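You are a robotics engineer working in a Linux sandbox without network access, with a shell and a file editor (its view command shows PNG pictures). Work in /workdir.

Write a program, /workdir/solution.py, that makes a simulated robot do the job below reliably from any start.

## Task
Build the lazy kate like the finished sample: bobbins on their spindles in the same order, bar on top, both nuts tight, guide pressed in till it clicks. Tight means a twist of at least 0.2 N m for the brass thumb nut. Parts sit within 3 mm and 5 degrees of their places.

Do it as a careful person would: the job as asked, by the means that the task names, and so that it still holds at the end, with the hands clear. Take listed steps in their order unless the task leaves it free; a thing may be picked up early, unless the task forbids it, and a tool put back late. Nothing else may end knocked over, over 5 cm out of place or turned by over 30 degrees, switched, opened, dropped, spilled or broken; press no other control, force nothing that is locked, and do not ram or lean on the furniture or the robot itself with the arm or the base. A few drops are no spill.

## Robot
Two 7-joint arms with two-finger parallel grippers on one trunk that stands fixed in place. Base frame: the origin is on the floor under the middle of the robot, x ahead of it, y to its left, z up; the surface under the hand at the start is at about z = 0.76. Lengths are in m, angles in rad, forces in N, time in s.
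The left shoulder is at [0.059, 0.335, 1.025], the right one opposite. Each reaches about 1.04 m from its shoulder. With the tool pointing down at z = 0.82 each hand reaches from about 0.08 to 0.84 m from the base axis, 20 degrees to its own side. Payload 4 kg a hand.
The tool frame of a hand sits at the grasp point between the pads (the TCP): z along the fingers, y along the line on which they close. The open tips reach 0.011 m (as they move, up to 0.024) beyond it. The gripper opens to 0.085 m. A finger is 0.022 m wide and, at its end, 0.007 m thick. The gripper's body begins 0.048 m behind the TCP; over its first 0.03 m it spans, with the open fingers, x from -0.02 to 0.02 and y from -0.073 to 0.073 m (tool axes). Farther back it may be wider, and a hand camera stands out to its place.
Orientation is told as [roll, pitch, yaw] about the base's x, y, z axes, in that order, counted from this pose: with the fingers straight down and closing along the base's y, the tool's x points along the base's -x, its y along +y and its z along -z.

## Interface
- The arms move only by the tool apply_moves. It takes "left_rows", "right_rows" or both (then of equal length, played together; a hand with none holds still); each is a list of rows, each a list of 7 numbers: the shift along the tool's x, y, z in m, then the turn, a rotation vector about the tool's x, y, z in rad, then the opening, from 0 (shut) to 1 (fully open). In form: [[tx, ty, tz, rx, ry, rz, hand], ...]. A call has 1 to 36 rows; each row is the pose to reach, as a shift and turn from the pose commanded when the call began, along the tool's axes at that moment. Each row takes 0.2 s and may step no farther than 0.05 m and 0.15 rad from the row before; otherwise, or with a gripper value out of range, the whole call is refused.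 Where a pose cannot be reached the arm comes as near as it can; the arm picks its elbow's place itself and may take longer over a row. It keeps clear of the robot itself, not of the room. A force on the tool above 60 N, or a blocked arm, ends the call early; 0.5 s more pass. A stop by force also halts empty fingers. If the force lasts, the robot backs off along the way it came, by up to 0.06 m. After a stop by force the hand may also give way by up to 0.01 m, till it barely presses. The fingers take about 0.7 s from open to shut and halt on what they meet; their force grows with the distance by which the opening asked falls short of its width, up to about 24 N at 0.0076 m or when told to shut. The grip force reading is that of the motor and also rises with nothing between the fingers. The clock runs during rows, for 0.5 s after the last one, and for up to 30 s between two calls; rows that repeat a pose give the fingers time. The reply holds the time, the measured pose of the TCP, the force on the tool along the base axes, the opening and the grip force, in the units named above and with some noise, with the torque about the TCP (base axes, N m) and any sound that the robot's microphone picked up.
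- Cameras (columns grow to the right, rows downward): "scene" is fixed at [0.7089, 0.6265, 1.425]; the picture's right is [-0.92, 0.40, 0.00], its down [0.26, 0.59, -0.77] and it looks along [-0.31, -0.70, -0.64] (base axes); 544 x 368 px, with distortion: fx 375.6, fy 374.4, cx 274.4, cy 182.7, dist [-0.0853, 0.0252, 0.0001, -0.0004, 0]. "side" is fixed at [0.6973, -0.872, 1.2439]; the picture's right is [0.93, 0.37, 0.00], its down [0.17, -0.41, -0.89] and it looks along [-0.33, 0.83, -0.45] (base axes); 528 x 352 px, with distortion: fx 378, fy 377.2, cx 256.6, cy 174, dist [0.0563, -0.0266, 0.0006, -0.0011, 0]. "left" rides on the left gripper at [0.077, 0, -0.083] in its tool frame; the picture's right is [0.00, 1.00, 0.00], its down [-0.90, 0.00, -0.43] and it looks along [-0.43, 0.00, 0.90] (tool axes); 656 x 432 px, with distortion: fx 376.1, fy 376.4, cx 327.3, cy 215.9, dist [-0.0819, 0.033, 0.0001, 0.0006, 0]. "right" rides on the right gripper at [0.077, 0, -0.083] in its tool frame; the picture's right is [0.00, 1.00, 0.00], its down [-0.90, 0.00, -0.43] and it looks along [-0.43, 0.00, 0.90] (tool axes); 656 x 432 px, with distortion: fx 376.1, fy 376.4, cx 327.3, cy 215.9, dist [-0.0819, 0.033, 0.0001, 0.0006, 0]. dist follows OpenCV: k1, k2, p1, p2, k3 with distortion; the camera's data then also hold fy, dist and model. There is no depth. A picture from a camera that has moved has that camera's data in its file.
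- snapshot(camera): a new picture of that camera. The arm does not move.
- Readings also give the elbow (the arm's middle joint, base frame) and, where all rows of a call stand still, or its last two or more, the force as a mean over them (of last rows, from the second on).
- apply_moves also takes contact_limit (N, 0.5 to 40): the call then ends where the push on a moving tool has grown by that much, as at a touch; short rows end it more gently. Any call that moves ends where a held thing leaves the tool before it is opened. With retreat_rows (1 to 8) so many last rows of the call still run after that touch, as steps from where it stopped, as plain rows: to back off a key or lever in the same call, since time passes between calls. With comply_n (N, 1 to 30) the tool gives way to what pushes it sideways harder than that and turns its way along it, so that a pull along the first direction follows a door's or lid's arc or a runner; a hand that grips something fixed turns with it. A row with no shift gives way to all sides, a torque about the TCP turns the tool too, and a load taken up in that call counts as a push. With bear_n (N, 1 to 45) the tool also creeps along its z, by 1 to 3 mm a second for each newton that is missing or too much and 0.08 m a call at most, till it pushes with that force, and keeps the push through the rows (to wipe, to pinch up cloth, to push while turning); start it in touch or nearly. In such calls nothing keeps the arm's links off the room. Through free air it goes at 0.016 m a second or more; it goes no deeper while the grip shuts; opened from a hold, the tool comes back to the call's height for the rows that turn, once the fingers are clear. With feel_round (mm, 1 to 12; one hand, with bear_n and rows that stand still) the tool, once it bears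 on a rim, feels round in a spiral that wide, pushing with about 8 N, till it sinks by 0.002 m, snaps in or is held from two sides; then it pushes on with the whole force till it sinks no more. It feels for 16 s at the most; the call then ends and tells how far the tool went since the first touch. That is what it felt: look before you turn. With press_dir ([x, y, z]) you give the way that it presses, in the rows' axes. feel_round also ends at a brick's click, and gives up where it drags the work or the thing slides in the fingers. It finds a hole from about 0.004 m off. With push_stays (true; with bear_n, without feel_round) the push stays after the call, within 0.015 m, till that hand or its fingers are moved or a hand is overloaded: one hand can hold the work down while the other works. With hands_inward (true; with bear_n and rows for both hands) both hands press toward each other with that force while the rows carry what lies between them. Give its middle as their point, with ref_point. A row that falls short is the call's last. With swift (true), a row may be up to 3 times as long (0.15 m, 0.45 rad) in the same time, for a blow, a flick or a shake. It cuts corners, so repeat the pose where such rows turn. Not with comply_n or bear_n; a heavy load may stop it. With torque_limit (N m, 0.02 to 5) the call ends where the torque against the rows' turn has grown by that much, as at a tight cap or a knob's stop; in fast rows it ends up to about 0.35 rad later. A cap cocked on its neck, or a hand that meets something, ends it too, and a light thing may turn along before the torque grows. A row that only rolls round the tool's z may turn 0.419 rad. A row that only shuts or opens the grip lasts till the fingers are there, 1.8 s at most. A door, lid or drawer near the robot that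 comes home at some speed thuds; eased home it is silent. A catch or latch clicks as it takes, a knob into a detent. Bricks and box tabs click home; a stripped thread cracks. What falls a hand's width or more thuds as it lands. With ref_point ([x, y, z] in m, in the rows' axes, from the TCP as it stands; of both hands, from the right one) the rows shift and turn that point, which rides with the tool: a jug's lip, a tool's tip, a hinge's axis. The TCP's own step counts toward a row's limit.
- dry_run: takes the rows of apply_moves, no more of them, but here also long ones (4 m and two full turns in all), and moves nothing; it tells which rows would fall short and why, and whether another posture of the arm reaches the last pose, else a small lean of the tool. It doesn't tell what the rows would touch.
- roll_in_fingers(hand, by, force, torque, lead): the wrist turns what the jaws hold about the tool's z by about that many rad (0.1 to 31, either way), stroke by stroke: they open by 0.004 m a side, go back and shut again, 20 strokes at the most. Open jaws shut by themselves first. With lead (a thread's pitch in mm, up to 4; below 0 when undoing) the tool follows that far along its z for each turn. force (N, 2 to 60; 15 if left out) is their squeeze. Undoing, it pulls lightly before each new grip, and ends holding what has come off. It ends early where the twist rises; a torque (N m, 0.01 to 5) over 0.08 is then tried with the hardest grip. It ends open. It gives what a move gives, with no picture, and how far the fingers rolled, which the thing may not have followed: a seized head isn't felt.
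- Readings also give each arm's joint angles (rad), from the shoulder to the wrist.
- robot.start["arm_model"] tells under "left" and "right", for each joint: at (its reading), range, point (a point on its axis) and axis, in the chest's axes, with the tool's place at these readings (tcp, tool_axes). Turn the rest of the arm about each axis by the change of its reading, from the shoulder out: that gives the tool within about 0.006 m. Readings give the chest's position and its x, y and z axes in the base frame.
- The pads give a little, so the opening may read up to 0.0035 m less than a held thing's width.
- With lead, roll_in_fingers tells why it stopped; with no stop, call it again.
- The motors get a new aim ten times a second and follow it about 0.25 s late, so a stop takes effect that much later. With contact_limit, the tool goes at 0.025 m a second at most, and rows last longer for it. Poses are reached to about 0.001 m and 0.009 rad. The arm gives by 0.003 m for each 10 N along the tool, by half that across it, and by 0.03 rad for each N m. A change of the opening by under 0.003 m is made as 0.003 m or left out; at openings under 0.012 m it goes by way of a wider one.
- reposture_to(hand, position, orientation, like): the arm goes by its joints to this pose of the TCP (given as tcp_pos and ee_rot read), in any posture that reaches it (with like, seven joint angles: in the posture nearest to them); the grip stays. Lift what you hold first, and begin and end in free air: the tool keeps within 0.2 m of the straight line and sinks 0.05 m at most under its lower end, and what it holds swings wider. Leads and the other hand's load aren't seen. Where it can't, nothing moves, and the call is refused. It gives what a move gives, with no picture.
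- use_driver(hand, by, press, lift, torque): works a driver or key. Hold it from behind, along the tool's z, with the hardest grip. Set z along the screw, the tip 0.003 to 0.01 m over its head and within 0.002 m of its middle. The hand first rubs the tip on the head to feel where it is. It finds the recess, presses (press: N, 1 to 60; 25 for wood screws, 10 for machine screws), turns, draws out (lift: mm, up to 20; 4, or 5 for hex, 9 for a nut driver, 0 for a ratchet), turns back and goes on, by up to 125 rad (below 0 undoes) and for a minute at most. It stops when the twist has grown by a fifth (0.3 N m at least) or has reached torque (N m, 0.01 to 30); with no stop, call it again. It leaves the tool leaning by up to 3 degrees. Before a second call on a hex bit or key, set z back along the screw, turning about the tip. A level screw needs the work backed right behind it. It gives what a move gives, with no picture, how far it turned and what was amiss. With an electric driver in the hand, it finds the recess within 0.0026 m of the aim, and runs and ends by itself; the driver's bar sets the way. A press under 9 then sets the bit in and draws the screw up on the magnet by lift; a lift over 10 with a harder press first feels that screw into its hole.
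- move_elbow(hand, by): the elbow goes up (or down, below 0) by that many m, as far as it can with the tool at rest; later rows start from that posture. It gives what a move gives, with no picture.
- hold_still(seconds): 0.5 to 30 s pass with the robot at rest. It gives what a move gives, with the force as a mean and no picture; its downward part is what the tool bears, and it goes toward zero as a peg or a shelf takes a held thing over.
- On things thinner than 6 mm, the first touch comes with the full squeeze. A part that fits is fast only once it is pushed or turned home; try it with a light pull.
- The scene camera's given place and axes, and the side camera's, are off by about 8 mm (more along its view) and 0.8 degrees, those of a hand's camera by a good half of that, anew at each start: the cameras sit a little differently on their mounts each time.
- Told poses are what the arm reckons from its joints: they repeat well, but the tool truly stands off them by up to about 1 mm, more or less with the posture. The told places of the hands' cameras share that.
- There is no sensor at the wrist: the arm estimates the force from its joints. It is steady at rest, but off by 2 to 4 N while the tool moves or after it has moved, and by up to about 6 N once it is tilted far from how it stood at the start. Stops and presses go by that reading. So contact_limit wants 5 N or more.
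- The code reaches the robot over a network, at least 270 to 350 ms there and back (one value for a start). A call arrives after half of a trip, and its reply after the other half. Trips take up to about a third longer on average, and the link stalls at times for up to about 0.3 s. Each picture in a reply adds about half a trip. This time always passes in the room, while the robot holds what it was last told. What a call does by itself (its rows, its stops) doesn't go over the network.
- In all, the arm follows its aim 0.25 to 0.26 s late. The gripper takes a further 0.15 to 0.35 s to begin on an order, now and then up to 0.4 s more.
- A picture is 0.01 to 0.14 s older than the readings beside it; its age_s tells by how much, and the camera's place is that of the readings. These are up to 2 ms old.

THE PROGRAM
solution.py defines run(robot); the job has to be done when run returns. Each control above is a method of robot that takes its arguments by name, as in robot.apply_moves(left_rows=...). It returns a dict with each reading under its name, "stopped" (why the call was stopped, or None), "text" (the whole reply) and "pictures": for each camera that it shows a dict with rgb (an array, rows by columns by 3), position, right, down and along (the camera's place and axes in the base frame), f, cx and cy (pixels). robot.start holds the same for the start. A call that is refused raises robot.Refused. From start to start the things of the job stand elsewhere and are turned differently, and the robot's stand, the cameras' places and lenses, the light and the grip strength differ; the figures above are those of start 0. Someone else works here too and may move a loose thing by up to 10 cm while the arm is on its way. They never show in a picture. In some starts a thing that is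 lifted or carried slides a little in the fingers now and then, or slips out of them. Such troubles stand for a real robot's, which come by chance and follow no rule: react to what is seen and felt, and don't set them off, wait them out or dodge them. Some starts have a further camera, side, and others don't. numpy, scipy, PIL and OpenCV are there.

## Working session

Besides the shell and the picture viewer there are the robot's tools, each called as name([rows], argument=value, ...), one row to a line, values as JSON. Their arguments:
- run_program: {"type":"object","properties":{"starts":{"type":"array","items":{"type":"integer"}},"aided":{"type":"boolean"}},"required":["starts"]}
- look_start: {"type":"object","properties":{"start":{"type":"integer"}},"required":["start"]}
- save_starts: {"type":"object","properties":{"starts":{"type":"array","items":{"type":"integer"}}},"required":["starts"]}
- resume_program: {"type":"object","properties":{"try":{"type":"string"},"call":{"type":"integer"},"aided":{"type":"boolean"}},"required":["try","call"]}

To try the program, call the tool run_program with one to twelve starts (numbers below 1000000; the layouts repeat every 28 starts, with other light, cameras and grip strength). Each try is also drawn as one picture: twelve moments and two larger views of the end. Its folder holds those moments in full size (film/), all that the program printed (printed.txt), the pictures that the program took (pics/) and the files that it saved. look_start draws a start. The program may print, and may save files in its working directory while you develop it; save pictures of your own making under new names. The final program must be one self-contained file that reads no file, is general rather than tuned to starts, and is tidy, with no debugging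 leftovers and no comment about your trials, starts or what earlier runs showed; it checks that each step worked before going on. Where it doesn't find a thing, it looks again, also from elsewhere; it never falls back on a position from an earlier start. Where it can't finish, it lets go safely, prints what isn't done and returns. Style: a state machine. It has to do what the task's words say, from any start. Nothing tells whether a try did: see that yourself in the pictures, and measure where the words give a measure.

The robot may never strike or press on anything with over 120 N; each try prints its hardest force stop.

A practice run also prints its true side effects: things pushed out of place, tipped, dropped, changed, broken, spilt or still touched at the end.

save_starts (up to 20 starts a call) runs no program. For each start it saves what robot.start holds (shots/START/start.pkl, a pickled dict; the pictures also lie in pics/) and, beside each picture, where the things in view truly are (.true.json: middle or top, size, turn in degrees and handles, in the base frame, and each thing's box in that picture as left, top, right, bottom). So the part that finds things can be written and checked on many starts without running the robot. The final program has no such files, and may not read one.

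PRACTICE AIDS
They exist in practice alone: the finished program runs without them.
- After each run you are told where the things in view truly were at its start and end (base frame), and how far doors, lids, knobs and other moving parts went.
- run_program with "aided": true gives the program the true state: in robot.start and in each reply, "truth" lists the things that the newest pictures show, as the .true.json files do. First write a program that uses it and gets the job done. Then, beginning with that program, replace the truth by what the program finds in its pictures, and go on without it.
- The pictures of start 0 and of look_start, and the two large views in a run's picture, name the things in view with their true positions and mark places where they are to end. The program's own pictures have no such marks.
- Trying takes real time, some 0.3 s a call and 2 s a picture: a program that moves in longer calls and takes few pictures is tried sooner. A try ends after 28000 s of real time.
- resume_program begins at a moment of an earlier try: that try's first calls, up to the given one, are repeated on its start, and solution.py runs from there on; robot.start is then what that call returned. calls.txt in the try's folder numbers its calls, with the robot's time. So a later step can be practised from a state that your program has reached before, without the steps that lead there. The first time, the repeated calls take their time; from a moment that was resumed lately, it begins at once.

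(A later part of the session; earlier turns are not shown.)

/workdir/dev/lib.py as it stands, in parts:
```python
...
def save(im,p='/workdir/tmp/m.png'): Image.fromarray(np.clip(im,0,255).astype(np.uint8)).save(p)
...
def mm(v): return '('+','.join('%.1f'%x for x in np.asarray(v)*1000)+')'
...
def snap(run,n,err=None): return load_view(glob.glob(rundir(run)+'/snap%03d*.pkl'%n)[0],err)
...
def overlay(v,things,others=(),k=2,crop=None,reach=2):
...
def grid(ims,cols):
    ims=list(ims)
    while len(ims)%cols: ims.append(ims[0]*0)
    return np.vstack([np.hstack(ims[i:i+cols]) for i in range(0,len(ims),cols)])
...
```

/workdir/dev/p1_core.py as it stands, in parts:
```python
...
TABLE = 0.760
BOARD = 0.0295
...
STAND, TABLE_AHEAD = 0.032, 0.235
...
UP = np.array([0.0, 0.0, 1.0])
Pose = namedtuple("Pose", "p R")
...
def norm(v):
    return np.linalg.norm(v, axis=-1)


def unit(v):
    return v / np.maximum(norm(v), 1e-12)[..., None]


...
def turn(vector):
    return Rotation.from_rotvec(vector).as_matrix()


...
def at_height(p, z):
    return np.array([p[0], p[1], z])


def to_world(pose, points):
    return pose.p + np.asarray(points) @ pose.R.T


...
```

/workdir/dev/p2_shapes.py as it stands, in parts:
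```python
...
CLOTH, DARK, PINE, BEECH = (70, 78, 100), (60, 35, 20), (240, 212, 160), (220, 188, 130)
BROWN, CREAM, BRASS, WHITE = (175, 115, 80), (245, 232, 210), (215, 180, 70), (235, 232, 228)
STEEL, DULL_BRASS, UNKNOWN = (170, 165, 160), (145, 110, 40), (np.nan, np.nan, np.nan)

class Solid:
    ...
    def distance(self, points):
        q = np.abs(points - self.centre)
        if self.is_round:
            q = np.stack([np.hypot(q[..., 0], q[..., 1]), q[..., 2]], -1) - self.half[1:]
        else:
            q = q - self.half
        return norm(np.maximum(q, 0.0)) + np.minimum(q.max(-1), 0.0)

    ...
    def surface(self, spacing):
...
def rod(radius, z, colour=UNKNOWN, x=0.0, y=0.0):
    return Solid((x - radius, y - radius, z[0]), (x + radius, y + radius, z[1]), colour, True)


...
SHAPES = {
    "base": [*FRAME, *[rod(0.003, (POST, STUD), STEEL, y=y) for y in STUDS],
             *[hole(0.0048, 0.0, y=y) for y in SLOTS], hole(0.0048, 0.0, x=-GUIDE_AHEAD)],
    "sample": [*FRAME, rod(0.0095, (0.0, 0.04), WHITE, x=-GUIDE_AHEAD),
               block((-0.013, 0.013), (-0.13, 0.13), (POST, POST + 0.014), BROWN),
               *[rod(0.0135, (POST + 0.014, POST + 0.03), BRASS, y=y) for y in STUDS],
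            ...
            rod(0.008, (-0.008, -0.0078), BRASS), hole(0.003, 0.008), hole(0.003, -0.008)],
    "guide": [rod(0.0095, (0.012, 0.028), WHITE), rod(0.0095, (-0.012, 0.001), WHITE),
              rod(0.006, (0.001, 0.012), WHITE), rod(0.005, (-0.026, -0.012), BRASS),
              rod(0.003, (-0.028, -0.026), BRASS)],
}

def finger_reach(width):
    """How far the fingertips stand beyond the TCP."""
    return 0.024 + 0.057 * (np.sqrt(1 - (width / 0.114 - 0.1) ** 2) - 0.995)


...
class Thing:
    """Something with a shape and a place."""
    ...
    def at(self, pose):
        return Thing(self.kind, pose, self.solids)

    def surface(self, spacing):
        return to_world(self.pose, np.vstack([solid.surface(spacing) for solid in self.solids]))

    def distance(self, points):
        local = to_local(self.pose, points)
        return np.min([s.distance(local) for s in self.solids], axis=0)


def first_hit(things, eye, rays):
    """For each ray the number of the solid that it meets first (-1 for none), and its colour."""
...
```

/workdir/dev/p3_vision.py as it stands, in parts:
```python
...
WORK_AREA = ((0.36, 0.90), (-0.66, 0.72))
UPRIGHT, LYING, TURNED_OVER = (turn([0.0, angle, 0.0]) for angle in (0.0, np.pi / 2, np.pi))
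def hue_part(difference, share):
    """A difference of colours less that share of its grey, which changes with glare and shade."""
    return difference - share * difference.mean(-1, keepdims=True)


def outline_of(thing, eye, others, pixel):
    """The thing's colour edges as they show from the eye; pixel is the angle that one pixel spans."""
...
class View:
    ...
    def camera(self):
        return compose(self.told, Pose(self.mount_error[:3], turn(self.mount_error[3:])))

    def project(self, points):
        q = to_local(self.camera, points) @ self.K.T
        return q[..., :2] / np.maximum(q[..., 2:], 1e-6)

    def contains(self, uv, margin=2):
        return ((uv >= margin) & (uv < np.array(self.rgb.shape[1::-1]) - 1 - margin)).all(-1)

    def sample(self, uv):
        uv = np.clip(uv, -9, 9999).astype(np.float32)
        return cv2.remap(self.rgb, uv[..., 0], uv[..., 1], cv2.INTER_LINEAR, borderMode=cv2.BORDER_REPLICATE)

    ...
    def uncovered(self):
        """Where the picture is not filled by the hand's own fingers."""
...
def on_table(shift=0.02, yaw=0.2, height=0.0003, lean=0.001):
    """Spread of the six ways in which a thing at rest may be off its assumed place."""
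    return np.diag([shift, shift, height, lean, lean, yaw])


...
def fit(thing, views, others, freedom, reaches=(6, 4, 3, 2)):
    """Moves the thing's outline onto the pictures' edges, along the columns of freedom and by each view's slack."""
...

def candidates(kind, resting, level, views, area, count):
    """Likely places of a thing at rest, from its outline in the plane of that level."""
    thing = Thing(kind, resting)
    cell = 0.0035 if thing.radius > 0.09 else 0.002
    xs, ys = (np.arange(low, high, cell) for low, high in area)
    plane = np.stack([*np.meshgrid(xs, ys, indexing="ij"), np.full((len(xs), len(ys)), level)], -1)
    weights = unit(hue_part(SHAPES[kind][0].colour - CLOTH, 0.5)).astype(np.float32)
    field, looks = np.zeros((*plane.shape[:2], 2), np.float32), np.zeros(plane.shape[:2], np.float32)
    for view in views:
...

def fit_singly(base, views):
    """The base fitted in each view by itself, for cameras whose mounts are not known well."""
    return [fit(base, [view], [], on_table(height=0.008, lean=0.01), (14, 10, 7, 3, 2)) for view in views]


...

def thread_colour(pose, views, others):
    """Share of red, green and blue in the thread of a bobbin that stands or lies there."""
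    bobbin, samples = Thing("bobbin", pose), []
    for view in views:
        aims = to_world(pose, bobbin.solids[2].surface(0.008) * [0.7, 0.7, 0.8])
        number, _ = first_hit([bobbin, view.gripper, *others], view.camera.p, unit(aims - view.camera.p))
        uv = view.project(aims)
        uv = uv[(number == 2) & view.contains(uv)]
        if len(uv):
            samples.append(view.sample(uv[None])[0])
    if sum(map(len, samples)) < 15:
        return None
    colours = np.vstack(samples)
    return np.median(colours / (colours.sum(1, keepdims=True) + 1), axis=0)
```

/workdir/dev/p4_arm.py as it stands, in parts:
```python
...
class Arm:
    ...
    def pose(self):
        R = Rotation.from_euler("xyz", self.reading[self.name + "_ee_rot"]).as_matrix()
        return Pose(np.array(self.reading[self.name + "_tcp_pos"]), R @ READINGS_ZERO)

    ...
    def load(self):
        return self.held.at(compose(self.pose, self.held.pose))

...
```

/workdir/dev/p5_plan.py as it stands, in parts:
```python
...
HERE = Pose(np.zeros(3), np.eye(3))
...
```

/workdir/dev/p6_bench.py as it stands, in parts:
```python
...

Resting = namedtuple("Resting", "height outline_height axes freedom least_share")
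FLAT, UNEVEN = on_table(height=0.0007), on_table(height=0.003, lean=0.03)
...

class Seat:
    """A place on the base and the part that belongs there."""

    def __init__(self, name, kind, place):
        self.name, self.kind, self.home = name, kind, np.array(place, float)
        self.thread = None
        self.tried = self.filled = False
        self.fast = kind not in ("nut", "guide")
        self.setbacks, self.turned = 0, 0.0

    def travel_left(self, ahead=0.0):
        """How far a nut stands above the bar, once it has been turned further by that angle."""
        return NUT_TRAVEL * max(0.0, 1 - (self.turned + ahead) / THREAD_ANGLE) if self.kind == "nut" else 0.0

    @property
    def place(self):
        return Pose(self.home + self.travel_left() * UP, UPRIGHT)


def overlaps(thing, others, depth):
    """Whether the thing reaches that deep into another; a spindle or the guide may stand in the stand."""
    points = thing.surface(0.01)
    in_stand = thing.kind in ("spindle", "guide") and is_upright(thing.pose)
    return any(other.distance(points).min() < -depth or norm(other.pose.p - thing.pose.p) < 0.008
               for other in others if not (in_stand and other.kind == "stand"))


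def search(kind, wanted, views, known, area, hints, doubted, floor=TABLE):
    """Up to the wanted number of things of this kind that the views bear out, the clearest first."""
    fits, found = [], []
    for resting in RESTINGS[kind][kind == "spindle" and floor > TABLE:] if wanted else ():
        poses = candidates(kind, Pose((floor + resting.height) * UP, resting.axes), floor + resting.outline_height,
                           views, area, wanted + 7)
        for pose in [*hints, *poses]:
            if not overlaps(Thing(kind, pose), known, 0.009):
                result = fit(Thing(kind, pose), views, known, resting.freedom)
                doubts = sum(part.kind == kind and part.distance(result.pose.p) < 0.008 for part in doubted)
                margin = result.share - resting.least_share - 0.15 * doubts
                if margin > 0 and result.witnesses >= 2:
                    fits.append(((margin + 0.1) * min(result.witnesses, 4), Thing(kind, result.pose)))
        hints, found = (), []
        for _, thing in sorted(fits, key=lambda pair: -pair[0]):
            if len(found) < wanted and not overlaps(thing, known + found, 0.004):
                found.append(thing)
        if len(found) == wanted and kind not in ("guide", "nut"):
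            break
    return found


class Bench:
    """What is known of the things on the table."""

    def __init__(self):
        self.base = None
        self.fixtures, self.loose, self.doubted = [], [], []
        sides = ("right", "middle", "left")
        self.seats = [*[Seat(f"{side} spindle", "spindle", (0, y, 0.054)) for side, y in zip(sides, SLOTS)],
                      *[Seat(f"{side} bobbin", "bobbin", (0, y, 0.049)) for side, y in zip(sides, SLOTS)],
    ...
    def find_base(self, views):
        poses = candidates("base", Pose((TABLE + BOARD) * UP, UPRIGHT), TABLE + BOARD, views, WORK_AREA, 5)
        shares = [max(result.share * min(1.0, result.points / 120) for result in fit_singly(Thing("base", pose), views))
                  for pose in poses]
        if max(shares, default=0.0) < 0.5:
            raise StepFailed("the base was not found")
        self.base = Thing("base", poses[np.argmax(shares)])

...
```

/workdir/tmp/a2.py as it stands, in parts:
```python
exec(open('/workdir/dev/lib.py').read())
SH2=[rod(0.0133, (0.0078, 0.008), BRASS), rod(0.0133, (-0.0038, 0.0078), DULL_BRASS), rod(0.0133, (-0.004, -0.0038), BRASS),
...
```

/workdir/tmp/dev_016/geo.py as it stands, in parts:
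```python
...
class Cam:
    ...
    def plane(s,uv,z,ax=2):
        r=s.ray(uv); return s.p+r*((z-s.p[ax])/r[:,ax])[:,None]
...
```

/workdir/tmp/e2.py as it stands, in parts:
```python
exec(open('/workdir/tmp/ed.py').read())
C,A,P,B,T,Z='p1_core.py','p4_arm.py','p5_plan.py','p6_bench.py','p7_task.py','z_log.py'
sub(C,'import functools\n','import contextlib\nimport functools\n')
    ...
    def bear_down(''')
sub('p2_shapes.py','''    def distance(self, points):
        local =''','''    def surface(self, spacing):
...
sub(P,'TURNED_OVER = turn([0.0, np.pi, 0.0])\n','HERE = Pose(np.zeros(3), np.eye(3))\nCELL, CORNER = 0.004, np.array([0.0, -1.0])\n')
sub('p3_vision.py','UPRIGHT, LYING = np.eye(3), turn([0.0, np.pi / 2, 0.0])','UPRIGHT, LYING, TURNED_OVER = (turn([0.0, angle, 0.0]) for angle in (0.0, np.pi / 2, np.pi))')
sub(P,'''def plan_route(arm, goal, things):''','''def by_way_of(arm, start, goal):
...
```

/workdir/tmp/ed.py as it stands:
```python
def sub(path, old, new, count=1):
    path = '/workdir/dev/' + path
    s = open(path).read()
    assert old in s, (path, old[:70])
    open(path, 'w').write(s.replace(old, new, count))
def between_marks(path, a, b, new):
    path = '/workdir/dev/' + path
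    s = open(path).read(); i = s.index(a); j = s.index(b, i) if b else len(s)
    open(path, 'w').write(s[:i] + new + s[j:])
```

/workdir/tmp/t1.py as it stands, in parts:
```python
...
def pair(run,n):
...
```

```bash
cd /workdir; cat >> dev/lib.py <<'E'
def stock(s,n,run='027'):
    d=pickle.load(open(f'/workdir/runs/{run}_start{s}/stock{n:02d}.pkl','rb')); d['views']=[snap(f'{run}_start{s}',k) for k in d['snaps']]
    d['fixed']=[Thing(k,Pose(*p)) for k,p in d['fixed']]; return d
def best_view(views,c):
    ok=[v for v in views if v.contains(v.project(c),70) and v.uncovered[tuple(v.project(c)[::-1].astype(int))]] or views
    return min(ok,key=lambda v:norm((v.camera.p-c)[:2])+0.5*norm(v.camera.p-c))
E
cat > tmp/a1.py <<'E'
exec(open('/workdir/dev/lib.py').read())
cases=[(196,5,'spindle'),(196,9,'bobbin'),(196,18,'nut'),(198,13,'bar'),(198,19,'guide'),(200,3,'spindle'),(201,10,'bar'),(203,3,'spindle'),(204,7,'bobbin'),(204,16,'guide'),(205,7,'bobbin'),(211,8,'bar'),(216,5,'spindle'),(216,10,'bobbin'),(221,14,'bar'),(223,5,'spindle'),(221,8,'bobbin'),(201,4,'spindle'),(198,2,'spindle'),(221,3,'spindle')]
ims=[]
for s,n,k in cases:
    d=stock(s,n); T=[t for kk,t in d['truth'] if kk==k]; t=max(T,key=lambda t:(t['tilt']>5)+ (k=='spindle' and s==200 and t['centre'][2]>0.78)); c=np.array(t['centre'])
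    v=best_view(d['views'],c); im=cv2.getRectSubPix(v.rgb,(300,250),tuple(map(float,v.project(c)))).clip(0,255).astype(np.uint8).copy()
    ims.append(cv2.putText(im,f'{s}/{n} {k}',(5,18),0,0.55,(0,255,0),2))
save(grid(ims,5))
E
python tmp/a1.py; grep -h -B3 "left the tool" runs/027_*/log.txt | cut -c1-200
```

```text
[901 1640s]     stock bas (0.3,-0.4,0.0) | sam (-0.1,-0.2,0.0) | sta (-0.1,-0.4,-1.1) | bar (-0.0,-0.9,-0.5) | nut (0.2,-0.4,0.2) | nut (-0.1,-0.9,0.0) | gui (0.0,-0.1,-1.1) | bob (0.0,0.0,0.0) LYING 
[904 1654s]    plan top bar right cost 2.4  from [ 0.542  -0.2099  0.7665] tilt 0.30 az 1.66 -> 0.30 1.57
[907 1663s]    pick bar [227] share 1.00 n108 moved (-0.2,-0.5,0.1) err(-0.2,-1.4,-0.3) tilt 0/0.1
[914 1676s]    call right {} p [0.5419, -0.2133, 0.8033] F [-1.6, -3.6, -1.5] M [0.59, 0.02, -0.12] w 0.0 stopped in row 3 (): the held thing left the tool;   
--
[372 700s]     stock bas (-0.5,0.5,0.0) | sam (-0.8,0.2,0.0) | sta (-0.2,0.4,0.0) | bob (-0.4,0.6,-0.1) | bob (-0.8,0.7,-0.2) | bob (-0.8,1.3,-0.4) | bar (-1.3,-0.3,-1.7) | nut (-1.0,-0.2,-0.6) | nut 
[375 714s]    plan left spindle right cost 1.7  from [0.628 0.06  0.794] tilt -0.50 az 3.12 -> 1.08 0.27
[378 726s]    pick spindle [85] share 0.96 n48 moved (1.5,0.2,-0.7) err(1.5,0.2,-0.7) tilt 90/89.7
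[387 743s]    call right {} p [0.571, 0.0767, 0.8654] F [-0.1, 1.6, -0.4] M [-0.21, -0.05, -0.4] w 0.0 stopped in row 13 d): the held thing left the tool   
```

View /workdir/tmp/m.png

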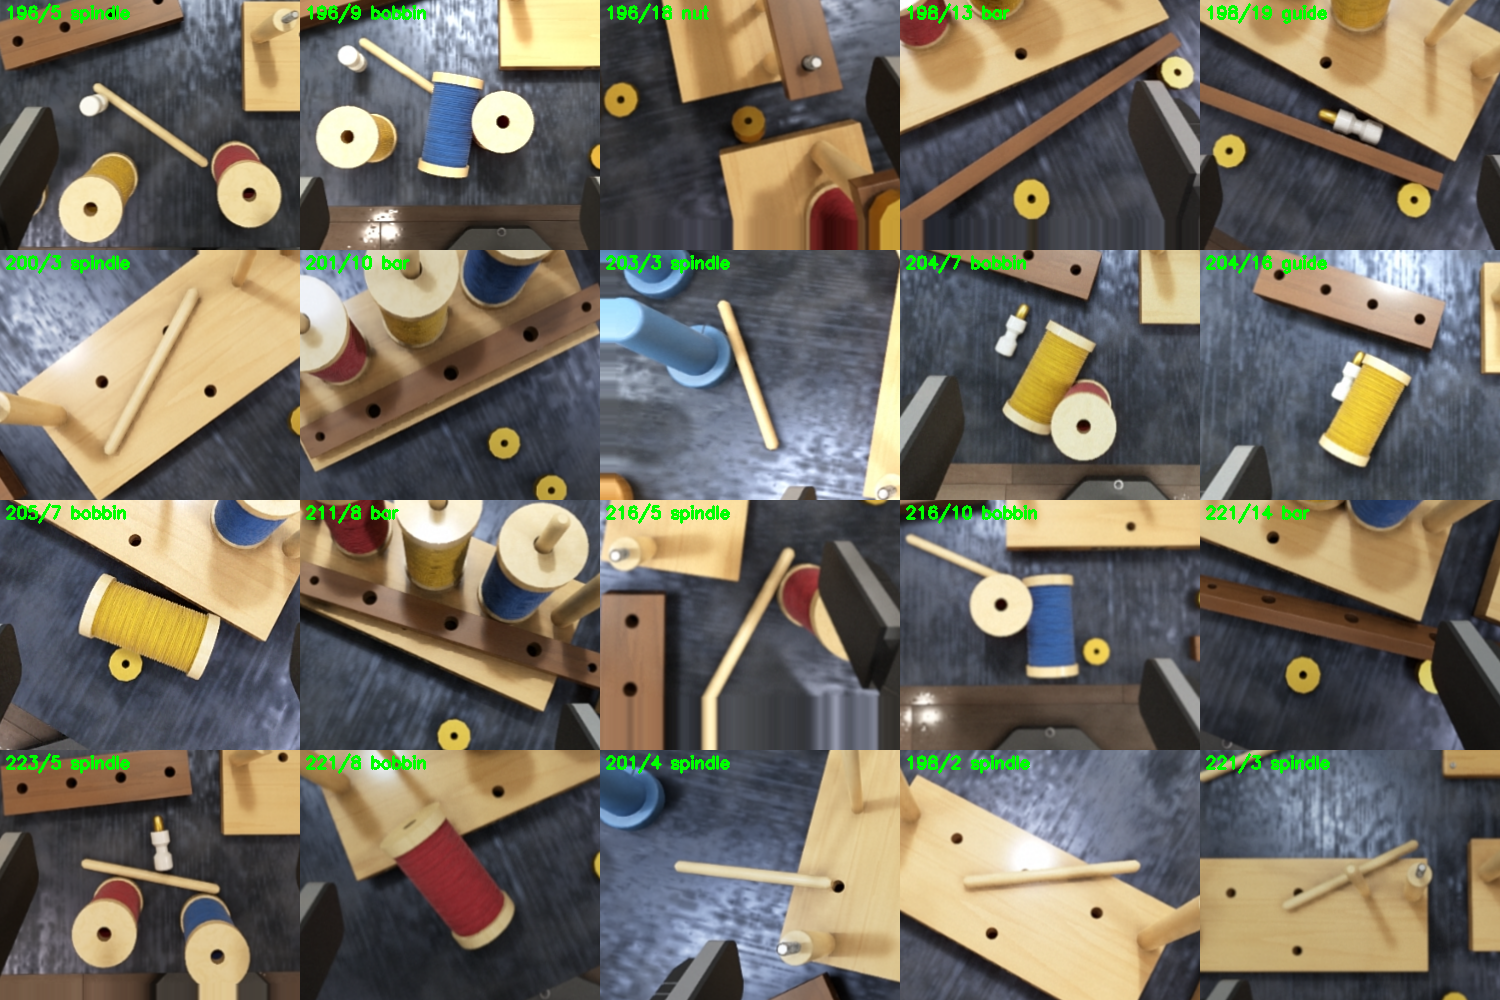

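```bash
cd /workdir; cat > tmp/e3.py <<'E'
exec(open('/workdir/tmp/ed.py').read())
sub('p2_shapes.py','''STEEL, DULL_BRASS, UNKNOWN = (170, 165, 160), (145, 110, 40), (np.nan, np.nan, np.nan)''','''STEEL, DULL_BRASS, DULL_BEECH, UNKNOWN = (170, 165, 160), (145, 110, 40), (165, 125, 75), (np.nan, np.nan, np.nan)''')
sub('p2_shapes.py','''def finger_reach(width):''','''def fallen_shape(kind, thread):
    """The part as it shows against the board too: a spindle by its shaded flanks, a bobbin by its thread."""
    if kind == "spindle":
        return [rod(0.005, (-0.073, 0.073), DULL_BEECH)]
    if kind == "bobbin":
        return [rod(0.0235, (-0.039, 0.039), thread), *SHAPES[kind][:2], *SHAPES[kind][3:]]
    return SHAPES[kind]


def finger_reach(width):''')
between_marks('p3_vision.py','def candidates(','def fit_singly(','''def edge_field(views, plane, colour, known):
    """For each point of a level plane, the direction in which the views agree that the colour sets in."""
    eye = plane.mean((0, 1)) + 9 * UP
    backdrop = first_hit(known, eye, unit(plane.reshape(-1, 3) - eye))[1].reshape(plane.shape).astype(np.float32)
    is_plain = norm(cv2.blur(backdrop, (5, 5)) - backdrop) < 1
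    weights = np.where(is_plain[..., None], unit(hue_part(colour - backdrop, 0.5)), 0.0).astype(np.float32)
    field, looks = np.zeros((*plane.shape[:2], 2), np.float32), np.zeros(plane.shape[:2], np.float32)
    for view in views:
        uv = view.project(plane).astype(np.float32)
        seen = cv2.remap(view.uncovered, uv, None, cv2.INTER_NEAREST)
        flat = cv2.GaussianBlur(cv2.remap(cv2.blur(view.rgb, (2, 2)), uv, None, cv2.INTER_LINEAR), (0, 0), 0.8)
        slope = np.einsum("aijc,ijc->ija", np.gradient(flat, axis=(0, 1)), weights)
        field += slope / (norm(slope)[..., None] + 6) * seen[..., None]
        looks += seen
    return field / (looks[..., None] + 0.7)


def candidates(thing, levels, views, known, area, count):
    """Likely places of a thing that rests like this one, from its outline in the planes of those levels."""
    cell = 0.0035 if thing.radius > 0.09 else 0.002
    ground = np.stack(np.meshgrid(*[np.arange(low, high, cell) for low, high in area], [0.0], indexing="ij"), -1)[:, :, 0]
    colour, half = thing.solids[0].colour, int(thing.radius / cell) + 2
    fields = [cv2.copyMakeBorder(edge_field(views, ground + level * UP, colour, known), *[half] * 4, cv2.BORDER_CONSTANT)
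              for level in levels]

    outline = outline_of(thing, thing.pose.p + 3 * UP, [], 0.0003)
    points = outline.points @ thing.pose.R.T
    inward = -outline.outward * np.sign(outline.contrast @ hue_part(colour - CLOTH, 0.5))[:, None]
    gaps = np.abs(thing.pose.p[2] + points[:, 2:] - levels)
    layer = np.where(gaps.min(1) < 0.011, gaps.argmin(1), -1)
    is_round = thing.solids[0].is_round and thing.pose.R[2, 2] ** 2 > 0.5
    span = np.pi if thing.kind in ("base", "sample", "guide", "nut") or len(levels) > 1 else np.pi / 2
    best, best_yaw = np.zeros(ground.shape[:2]), np.zeros(ground.shape[:2])
    for yaw in [0.0] if is_round else np.arange(-span, span, min(2.2 / half, 0.2)):
        R = turn(yaw * UP)[:2]
        patterns = np.zeros((len(levels) + 1, 2 * half + 1, 2 * half + 1, 2), np.float32)
        np.add.at(patterns, (layer, *np.round(R @ points.T / cell).astype(int) + half), inward @ R.T / sum(layer >= 0))
        score = sum(cv2.matchTemplate(field, pattern, cv2.TM_CCORR) for field, pattern in zip(fields, patterns))
        best_yaw[score > best] = yaw
        best = np.maximum(best, score)
    peaks = np.argwhere((best == cv2.dilate(best, np.ones((9, 9), np.uint8))) & (best > 0.12))
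    peaks = sorted(map(tuple, peaks), key=lambda peak: -best[peak])[:count]
    return [Pose(at_height(ground[peak], thing.pose.p[2]), turn(best_yaw[peak] * UP) @ thing.pose.R) for peak in peaks]


''')
between_marks('p3_vision.py','def thread_colour(',None,'''def thread_colour(pose, views, others):
    """The colour of the thread of a bobbin that stands or lies there."""
    bobbin, samples = Thing("bobbin", pose), []
    for view in views:
        aims = to_world(pose, bobbin.solids[2].surface(0.008) * [0.7, 0.7, 0.8])
        number, _ = first_hit([bobbin, view.gripper, *others], view.camera.p, unit(aims - view.camera.p))
        uv = view.project(aims)
        uv = uv[(number == 2) & view.contains(uv)]
        if len(uv):
            samples.append(view.sample(uv[None])[0])
    if sum(map(len, samples)) < 15:
        return None
    colours = np.vstack(samples)
    return np.median(200 * unit(colours), axis=0)


''')
E
python tmp/e3.py; cat > tmp/a1.py <<'E'
exec(open('/workdir/dev/lib.py').read())
ims=[]
def axis_pose(t,sign=1):
    return Pose(np.array(t['centre']),turn((np.radians(t['yaw'])+np.pi/2*sign)*UP)@turn([0,np.radians(t['tilt']),0]))
for s,n,k in [(200,3,'spindle'),(198,2,'spindle'),(221,3,'spindle'),(205,5,'spindle'),(203,10,'bobbin'),(205,7,'bobbin'),(221,8,'bobbin'),(204,3,'guide'),(198,19,'guide'),(216,23,'guide'),(223,2,'guide'),(216,18,'nut')]:
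    d=stock(s,n); T=[t for kk,t in d['truth'] if kk==k]; t=max(T,key=lambda t:(t['tilt']>5)*(1+t['centre'][2])); c=np.array(t['centre'])
    col=thread_colour(axis_pose(t),d['views'],d['fixed']) if k=='bobbin' else None
    rs=[fit(Thing(k,axis_pose(t,sg),fallen_shape(k,col)),d['views'],d['fixed'],on_table(0.005,0.1,0.003,0.03)) for sg in (1,-1)]; r=max(rs,key=lambda r:r.share)
    print(s,n,k,col,'%.2f w%d n%d'%(r.share,r.witnesses,r.points),mm(r.pose.p-c),'other %.2f'%min(x.share for x in rs))
    v=best_view(d['views'],c); ims.append(overlay(v,[Thing(k,r.pose,fallen_shape(k,col))],d['fixed'],k=2 if k in('spindle','bobbin') else 4,crop=(c,(360,300))))
save(grid(ims,4))
E
python tmp/a1.py
```

```text
200 3 spindle None 0.17 w0 n483 (0.4,-1.3,-7.2) other 0.17
198 2 spindle None 0.52 w7 n563 (-1.9,-0.5,-2.8) other 0.52
221 3 spindle None 0.38 w3 n500 (-0.4,-0.9,-3.4) other 0.38
205 5 spindle None 0.47 w4 n542 (-1.8,-0.6,-0.3) other 0.47
203 10 bobbin [153.8568 122.816   35.3413] 0.79 w10 n1274 (0.7,1.2,3.5) other 0.79
205 7 bobbin [151.2478 124.31    40.4801] 0.82 w10 n1603 (-0.4,-0.1,2.1) other 0.82
221 8 bobbin [181.0101  57.3655  62.8144] 0.39 w1 n1271 (0.4,-0.3,0.5) other 0.20
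204 3 guide None 0.61 w6 n618 (-0.7,-0.8,0.5) other 0.28
198 19 guide None 0.59 w9 n843 (0.2,0.6,-0.4) other 0.30
216 23 guide None 0.73 w10 n904 (-0.2,-0.2,-0.9) other 0.16
223 2 guide None 0.65 w8 n720 (-1.0,-0.3,-0.0) other 0.27
216 18 nut None 0.43 w2 n1221 (-0.5,0.7,0.4) other 0.36
```

View /workdir/tmp/m.png

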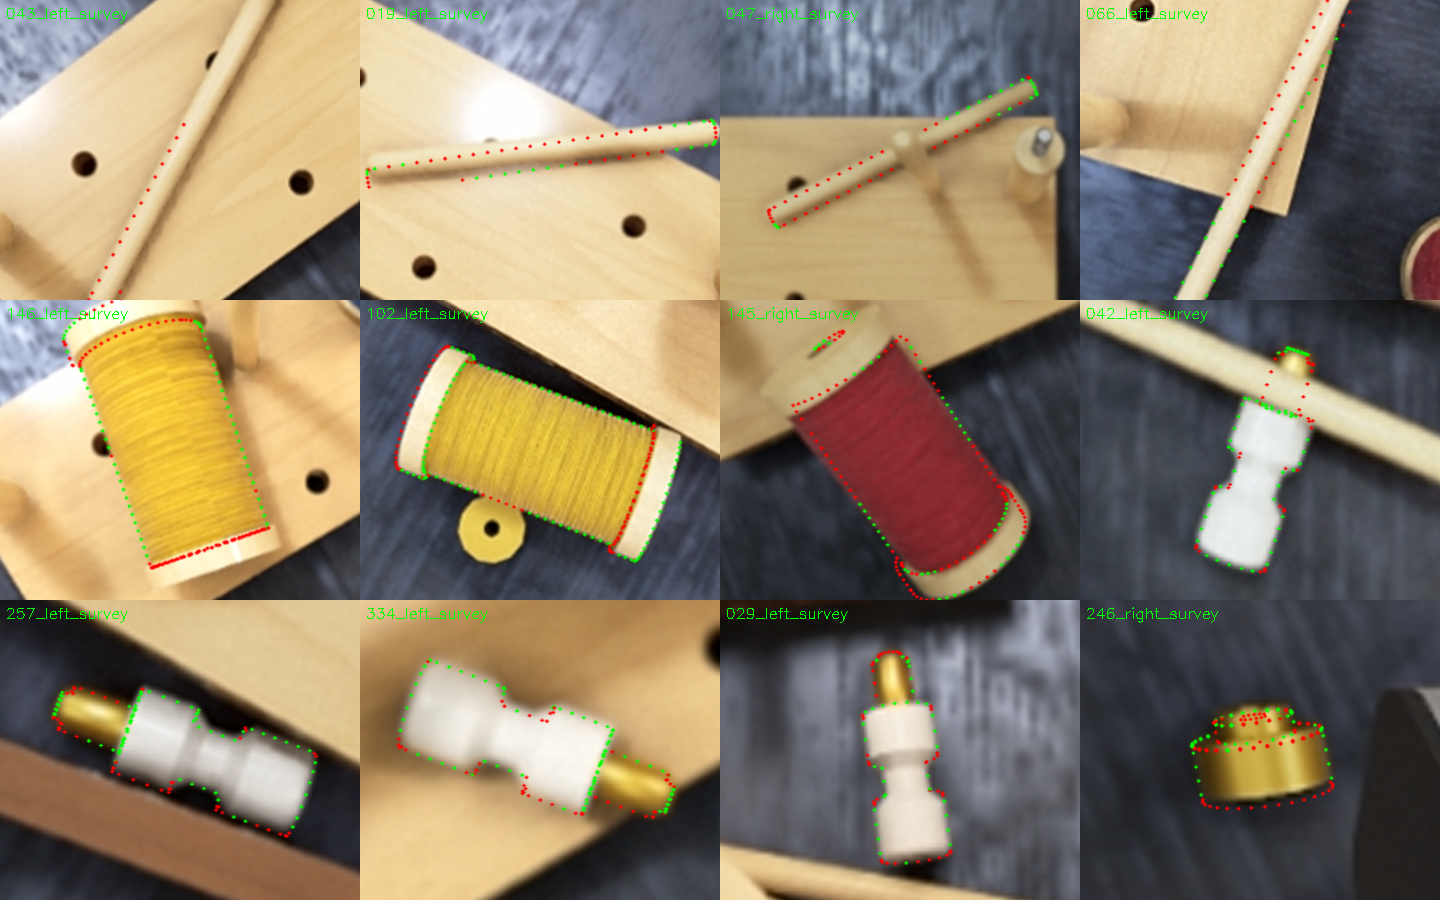

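```bash
cd /workdir; cat > tmp/a2.py <<'E'
exec(open('/workdir/dev/lib.py').read())
def axis_pose(t,sign=1):
    return Pose(np.array(t['centre']),turn((np.radians(t['yaw'])+np.pi/2*sign)*UP)@turn([0,np.radians(t['tilt']),0]))
def rect(v,pose,L,W,up=0.0,k=5000):
    a=pose.R[:,2]; to=unit(v.camera.p-pose.p); b=unit(np.cross(a,to)); n=np.cross(b,a)
    g=pose.p+up*n+np.arange(-L,L,1/k)[None,:,None]*a+np.arange(-W,W,1/k)[:,None,None]*b
    return v.sample(v.project(g))
rows=[]
for s,n,k,L,W,up in [(200,3,'spindle',0.08,0.012,0),(221,3,'spindle',0.08,0.012,0),(205,7,'bobbin',0.08,0.012,0.0255),(216,23,'guide',0.04,0.012,0),(223,2,'guide',0.04,0.012,0)]:
    d=stock(s,n); T=[t for kk,t in d['truth'] if kk==k]; t=max(T,key=lambda t:(t['tilt']>5)*(1+t['centre'][2])); c=np.array(t['centre']); P=axis_pose(t)
    if k!='spindle':
        col=thread_colour(axis_pose(t),d['views'],d['fixed']) if k=='bobbin' else None
        P=max([fit(Thing(k,axis_pose(t,sg),fallen_shape(k,col)),d['views'],d['fixed'],on_table(0.005,0.1,0.001,0.003)) for sg in (1,-1)],key=lambda r:r.share).pose
    V=sorted([v for v in d['views'] if v.contains(v.project(c),60)],key=lambda v:abs(unit(v.camera.p-c)@P.R[:,2])*(k!='spindle')+norm(v.camera.p-c))[:2]
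    ims=[rect(v,P,L,W,up,400/L)[:240 if k=='guide' else 120,:800].copy() for v in V]
    for im in ims:
        for z in {'bobbin':(-.049,-.039,.039,.049),'guide':(-.028,-.012,.001,.012,.028),'spindle':(-.074,.074)}[k]: im[:25,int(400+z*400/L)]=(0,255,0)
    rows.append(np.hstack(ims))
    if k=='spindle':
        for v in [v for v in d['views'] if v.contains(v.project(c),60)][:5]:
            print(s,rect(v,P,0.03,0.0125,0,1000)[:,:25].mean((1,2)).round().astype(int))
save(np.vstack(rows))
E
python tmp/a2.py
```

```text
200 [205 204 203 202 199 197 195 196 203 211 215 213 208 201 190 173 153 133 113 117 127 144 172 186 192]
200 [195 193 191 188 184 180 175 178 195 207 214 218 213 206 196 184 165 140 115 118 129 149 169 178 183]
200 [175 172 169 164 157 149 143 147 173 189 197 204 207 201 197 190 179 157 139 147 158 165 170 173 176]
200 [189 187 185 182 179 175 173 182 196 202 208 205 198 191 182 167 145 117 109 117 133 154 167 174 179]
200 [192 191 189 188 186 187 195 210 219 219 214 205 191 173 152 134 115 100 103 113 132 157 174 182 188]
221 [139 136 133 127 120 115 112 114 118 121 128 136 143 147 151 154 152 149 147 143 136 128 119 107  98]
221 [149 147 143 137 129 122 120 134 156 174 188 195 196 197 195 187 168 139 121 116 114 111 105  98  88]
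221 [113 106  93  78  67  68  88 108 128 149 166 175 178 180 180 168 139 112  99  93  85  76  63  51  43]
221 [143 134 121 104  89  78  73  79  93 110 131 151 167 181 188 185 178 169 162 156 151 144 136 127 121]
221 [132 127 120 113 105  99  97 104 119 134 147 157 164 169 171 169 164 157 152 151 151 148 145 142 139]
```

View /workdir/tmp/m.png

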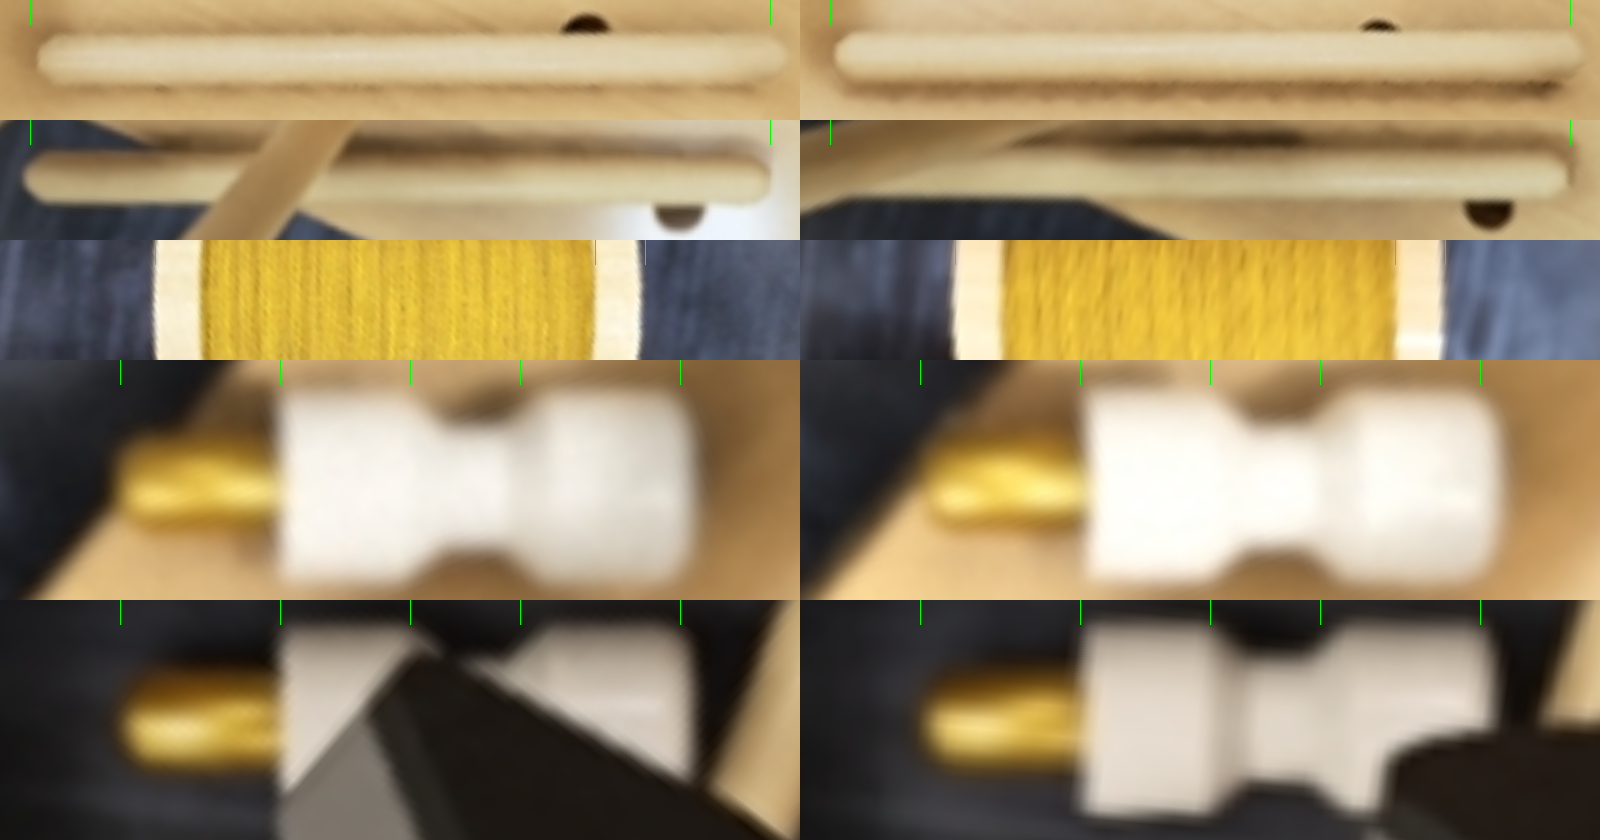

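```bash
cd /workdir; cat > tmp/e4.py <<'E'
exec(open('/workdir/tmp/ed.py').read())
sub('p2_shapes.py','''STEEL, DULL_BRASS, DULL_BEECH, UNKNOWN = (170, 165, 160), (145, 110, 40), (165, 125, 75), (np.nan, np.nan, np.nan)''','''STEEL, DULL_BRASS, GLOSSY, UNKNOWN = (170, 165, 160), (145, 110, 40), (320, 295, 240), (np.nan, np.nan, np.nan)''')
between_marks('p2_shapes.py','def fallen_shape(','def finger_reach','''def fallen_shape(kind, thread):
    """The part as it shows when it lies in the light, on the board too."""
    if kind == "bobbin":
        return [rod(0.0235, (-0.039, 0.039), thread), *SHAPES[kind][:2], *SHAPES[kind][3:]]
    return {"spindle": [rod(0.0047, (-0.073, 0.073), GLOSSY)],
            "nut": [rod(0.0133, (-0.004, 0.008), BRASS), rod(0.008, (-0.008, -0.004), BRASS), *SHAPES["nut"][-2:]],
            }.get(kind, SHAPES[kind])


''')
sub('p2_shapes.py','''    "guide": [rod(0.0095, (0.012, 0.028), WHITE), rod(0.0095, (-0.012, 0.001), WHITE),
              rod(0.006, (0.001, 0.012), WHITE), rod(0.005, (-0.026, -0.012), BRASS),
              rod(0.003, (-0.028, -0.026), BRASS)],''','''    "guide": [rod(0.0095, (0.013, 0.028), WHITE), rod(0.0095, (-0.012, 0.001), WHITE),
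              rod(0.006, (0.003, 0.01), WHITE), rod(0.0085, (0.001, 0.003)), rod(0.0085, (0.01, 0.013)),
              rod(0.005, (-0.026, -0.012), BRASS), rod(0.003, (-0.028, -0.026), BRASS)],''')
between_marks('p6_bench.py','Resting = namedtuple','class Seat','''Resting = namedtuple("Resting", "height outline_heights axes freedom")
FLAT, UNEVEN, ASKEW = on_table(height=0.0007), on_table(height=0.003, lean=0.03), on_table(height=0.008, lean=0.15)
LEAST_SHARE = {"sample": 0.45, "stand": 0.5, "bobbin": 0.6, "bar": 0.55, "spindle": 0.5, "nut": 0.6, "guide": 0.5}


def lying(radius):
    return Resting(radius, [radius], LYING, UNEVEN)


def on_board(*restings):
    return [Resting(height + BOARD, np.add(outline, BOARD), *rest) for height, outline, *rest in restings]


LAID_OUT = {
    "sample": [Resting(BOARD, [BOARD], UPRIGHT, FLAT)],
    "stand": [Resting(STAND, [STAND], UPRIGHT, FLAT)],
    "bobbin": [Resting(0.049, [0.098], UPRIGHT, FLAT)],
    "bar": [Resting(0.007, [0.014], UPRIGHT, FLAT)],
    "spindle": [Resting(0.080, [0.153], UPRIGHT, on_table(height=0.001, lean=0.015))],
    "nut": [Resting(0.008, [0.016], UPRIGHT, FLAT), Resting(0.008, [0.012], TURNED_OVER, FLAT)],
    "guide": [Resting(height, [height + 0.028], UPRIGHT, on_table(height=0.007, lean=0.05))
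              for height in (0.028, 0.044)] + [lying(0.0095)],
}
FALLEN = {
    "bobbin": [lying(0.026), *on_board(lying(0.026), Resting(0.049, [0.06], UPRIGHT, UNEVEN)),
               Resting(0.042, [0.032, 0.052], turn([0.0, 1.2, 0.0]), ASKEW)],
    "bar": [Resting(0.013, [0.026], LYING, ASKEW), Resting(0.015, [0.01, 0.024], turn([0.0, 0.8, 0.0]), ASKEW),
            Resting(0.027, [0.019, 0.034, 0.049], turn([0.16, 0.0, 0.0]), ASKEW),
            *on_board(*LAID_OUT["bar"], Resting(0.013, [0.026], LYING, UNEVEN))],
    "spindle": [lying(0.005), *on_board(lying(0.005)),
                Resting(0.023, [0.01, 0.023, 0.036], turn([0.0, 1.31, 0.0]), ASKEW)],
    "nut": [lying(0.0133), *on_board(*LAID_OUT["nut"], lying(0.0133))],
    "guide": on_board(lying(0.0095), Resting(0.028, [0.056], UPRIGHT, UNEVEN)),
}


''')
between_marks('p6_bench.py','def search(','class Bench','''def search(model, restings, wanted, views, known, area, hints=(), doubted=()):
    """Up to the wanted number of things like the model that the views bear out, the clearest first."""
    fits, found = [], []
    for resting in restings if wanted else ():
        poses = candidates(model.at(Pose((TABLE + resting.height) * UP, resting.axes)),
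                           np.add(resting.outline_heights, TABLE), views, known, area, wanted + 7)
        for pose in [*hints, *poses]:
            if not overlaps(model.at(pose), known, 0.009):
                result = fit(model.at(pose), views, known, resting.freedom)
                doubts = sum(part.kind == model.kind and part.distance(result.pose.p) < 0.008 for part in doubted)
                margin = result.share - LEAST_SHARE[model.kind] - 0.15 * doubts
                if margin > 0 and result.witnesses >= 2:
                    fits.append(((margin + 0.1) * min(result.witnesses, 4), model.at(result.pose)))
    for _, thing in sorted(fits, key=lambda pair: -pair[0]):
        if len(found) < wanted and not overlaps(thing, known + found, 0.004):
            found.append(thing)
    return found


''')
sub('p6_bench.py','''        poses = candidates("base", Pose((TABLE + BOARD) * UP, UPRIGHT), TABLE + BOARD, views, WORK_AREA, 5)''','''        level = TABLE + BOARD
        poses = candidates(Thing("base", Pose(level * UP, UPRIGHT)), [level], views, [], WORK_AREA, 5)''')
E
python tmp/e4.py; cat > tmp/ev2.py <<'E'
exec(open('/workdir/dev/lib.py').read())
# cases: first stock after each drop
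import re
cases=[]
for d in sorted(glob.glob('runs/027_start*')):
    s=int(d[-3:]); seen=set()
    for f in sorted(glob.glob(d+'/stock*.pkl')):
        D=pickle.load(open(f,'rb'))
        for k,t in D['truth']:
            z=t['centre'][2]-TABLE
            odd=0<z and (t['tilt']>10 or (k=='bobbin' and z>0.06) or (k=='bar' and z>0.02) or (k=='nut' and z>0.02) or (k=='guide' and z>0.05))
            key=(k,)+tuple(np.round(np.array(t['centre'])/0.01)[2:])
            if odd and not any(kk==k and norm(np.subtract(c,t['centre']))<0.03 for kk,c in seen): seen.add((k,tuple(t['centre']))); cases.append((s,int(f[-6:-4]),k,t))
pickle.dump(cases,open('tmp/cases.pkl','wb')); print(len(cases))
E
python tmp/ev2.py; cat > tmp/ev3.py <<'E'
exec(open('/workdir/dev/lib.py').read())
cases=pickle.load(open('tmp/cases.pkl','rb')); kinds=sys.argv[2:] 
for s,n,k,t in [c for c in cases if not kinds or c[2] in kinds or '%d/%d'%c[:2] in kinds][int(sys.argv[1])::2]:
    d=stock(s,n); V=d['views']; c=np.array(t['centre']); t0=time.process_time()
    truth=[(kk,np.array(tt['centre'])) for kk,tt in d['truth']]
    known=[x for x in d['fixed'] if x.pose.p[1]<2]+[Thing(kk,Pose(*p)) for kk,p in d['loose'] if norm(p[0]-c)>0.012 and any(a==kk and norm(b-p[0])<0.005 for a,b in truth)]
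    base=known[0]; area=(base.pose.p[0]+np.array([-0.27,0.2]),WORK_AREA[1])
    col={'red':(181,57,62),'blue':(55,95,167),'yellow':(152,124,38)}.get(t['name'].split()[0])
    line='%d/%d %s z%.0f t%d:'%(s,n,k,1000*(c[2]-TABLE),t['tilt']); good=[];bad=[]
    for i,r in enumerate(FALLEN[k]+(LAID_OUT[k] if k in('nut','guide','bar') else [])):
        model=Thing(k,HERE,fallen_shape(k,col) if i<len(FALLEN[k]) and not (k=='nut' and abs(r.axes[2,2])>0.9) else None)
        for j,pose in enumerate(candidates(model.at(Pose((TABLE+r.height)*UP,r.axes)),np.add(r.outline_heights,TABLE),V,known,area,8)):
            if overlaps(model.at(pose),known,0.009): continue
            f=fit(model.at(pose),V,known,r.freedom); e=norm(f.pose.p-c); tl=np.degrees(np.arccos(abs(f.pose.R[2,2]))); tt=min(t['tilt'],180-t['tilt'])
            if f.witnesses<2 or overlaps(model.at(f.pose),known,0.004): continue
            if e<0.005 and abs(tl-tt)<12: good.append((f.share,f.witnesses,i,j,e))
            elif not any(a==k and norm(b-f.pose.p)<0.02 and norm(b-c)>0.005 for a,b in truth): bad.append((f.share,f.witnesses,i,j,e))
    F=lambda L:'%.2f w%d r%d#%d e%.0f'%(*max(L)[:4],1000*max(L)[4]) if L else '--'
    print(line,F(good),'| bad',F(bad),'%.0fs'%(time.process_time()-t0),flush=True)
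E
(python tmp/ev3.py 0 spindle > tmp/o0 & python tmp/ev3.py 1 spindle > tmp/o1; wait); sort tmp/o0 tmp/o1
```

```text
72
196/2 spindle z5 t90: 0.89 w7 r0#0 e1 | bad 0.76 w6 r0#1 e16 13s
196/3 spindle z5 t90: 0.87 w9 r0#0 e1 | bad 0.69 w8 r2#1 e19 13s
198/2 spindle z34 t90: 0.81 w10 r1#0 e1 | bad 0.72 w5 r0#4 e96 13s
198/3 spindle z34 t90: 0.73 w11 r1#1 e3 | bad 0.73 w2 r2#6 e574 13s
200/2 spindle z34 t90: 0.75 w11 r1#0 e2 | bad 0.62 w9 r1#2 e30 12s
200/3 spindle z5 t90: 0.88 w9 r0#0 e2 | bad 0.69 w9 r0#2 e24 12s
201/2 spindle z5 t90: 0.81 w9 r0#0 e1 | bad 0.58 w6 r0#1 e27 10s
201/4 spindle z23 t75: 0.77 w9 r2#0 e3 | bad 0.74 w10 r2#1 e22 11s
201/5 spindle z5 t90: 0.88 w11 r0#0 e2 | bad 0.65 w7 r1#0 e28 11s
203/2 spindle z34 t90: 0.83 w11 r1#0 e2 | bad 0.64 w10 r1#1 e16 11s
203/3 spindle z5 t90: 0.89 w9 r0#0 e3 | bad 0.67 w10 r1#2 e180 11s
204/3 spindle z19 t79: 0.89 w9 r2#0 e1 | bad 0.73 w8 r2#1 e20 11s
204/4 spindle z34 t90: 0.79 w9 r1#0 e2 | bad 0.64 w9 r1#1 e16 11s
205/5 spindle z34 t90: 0.84 w10 r1#0 e1 | bad 0.72 w10 r1#1 e17 11s
208/2 spindle z5 t90: 0.87 w10 r0#0 e1 | bad 0.68 w9 r1#1 e23 11s
208/3 spindle z36 t91: 0.82 w11 r1#0 e1 | bad 0.66 w10 r1#1 e19 11s
208/4 spindle z5 t90: 0.89 w11 r0#0 e1 | bad 0.69 w10 r0#2 e17 14s
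211/2 spindle z34 t90: 0.79 w10 r1#0 e0 | bad 0.62 w9 r1#1 e26 12s
211/3 spindle z5 t90: 0.91 w11 r0#0 e1 | bad 0.78 w11 r0#1 e20 12s
211/4 spindle z34 t90: 0.81 w10 r1#0 e1 | bad 0.52 w9 r1#1 e38 11s
216/2 spindle z34 t90: -- | bad 0.72 w5 r0#3 e85 11s
216/3 spindle z34 t90: 0.83 w11 r1#0 e1 | bad 0.66 w10 r1#3 e14 11s
216/4 spindle z5 t90: 0.93 w10 r0#0 e1 | bad 0.74 w10 r0#2 e19 10s
221/2 spindle z34 t90: 0.75 w10 r1#0 e1 | bad 0.75 w5 r0#4 e142 10s
221/3 spindle z5 t90: 0.91 w6 r0#0 e2 | bad 0.74 w6 r0#1 e15 10s
221/4 spindle z27 t109: -- | bad 0.65 w8 r2#0 e5 10s
221/4 spindle z34 t90: 0.69 w10 r1#0 e1 | bad 0.61 w8 r2#1 e172 10s
221/5 spindle z5 t90: 0.88 w11 r0#0 e3 | bad 0.70 w10 r2#7 e255 11s
223/2 spindle z5 t90: 0.87 w9 r0#0 e1 | bad 0.79 w7 r2#0 e12 11s
223/3 spindle z5 t90: 0.83 w11 r0#0 e2 | bad 0.74 w10 r2#0 e7 10s
```

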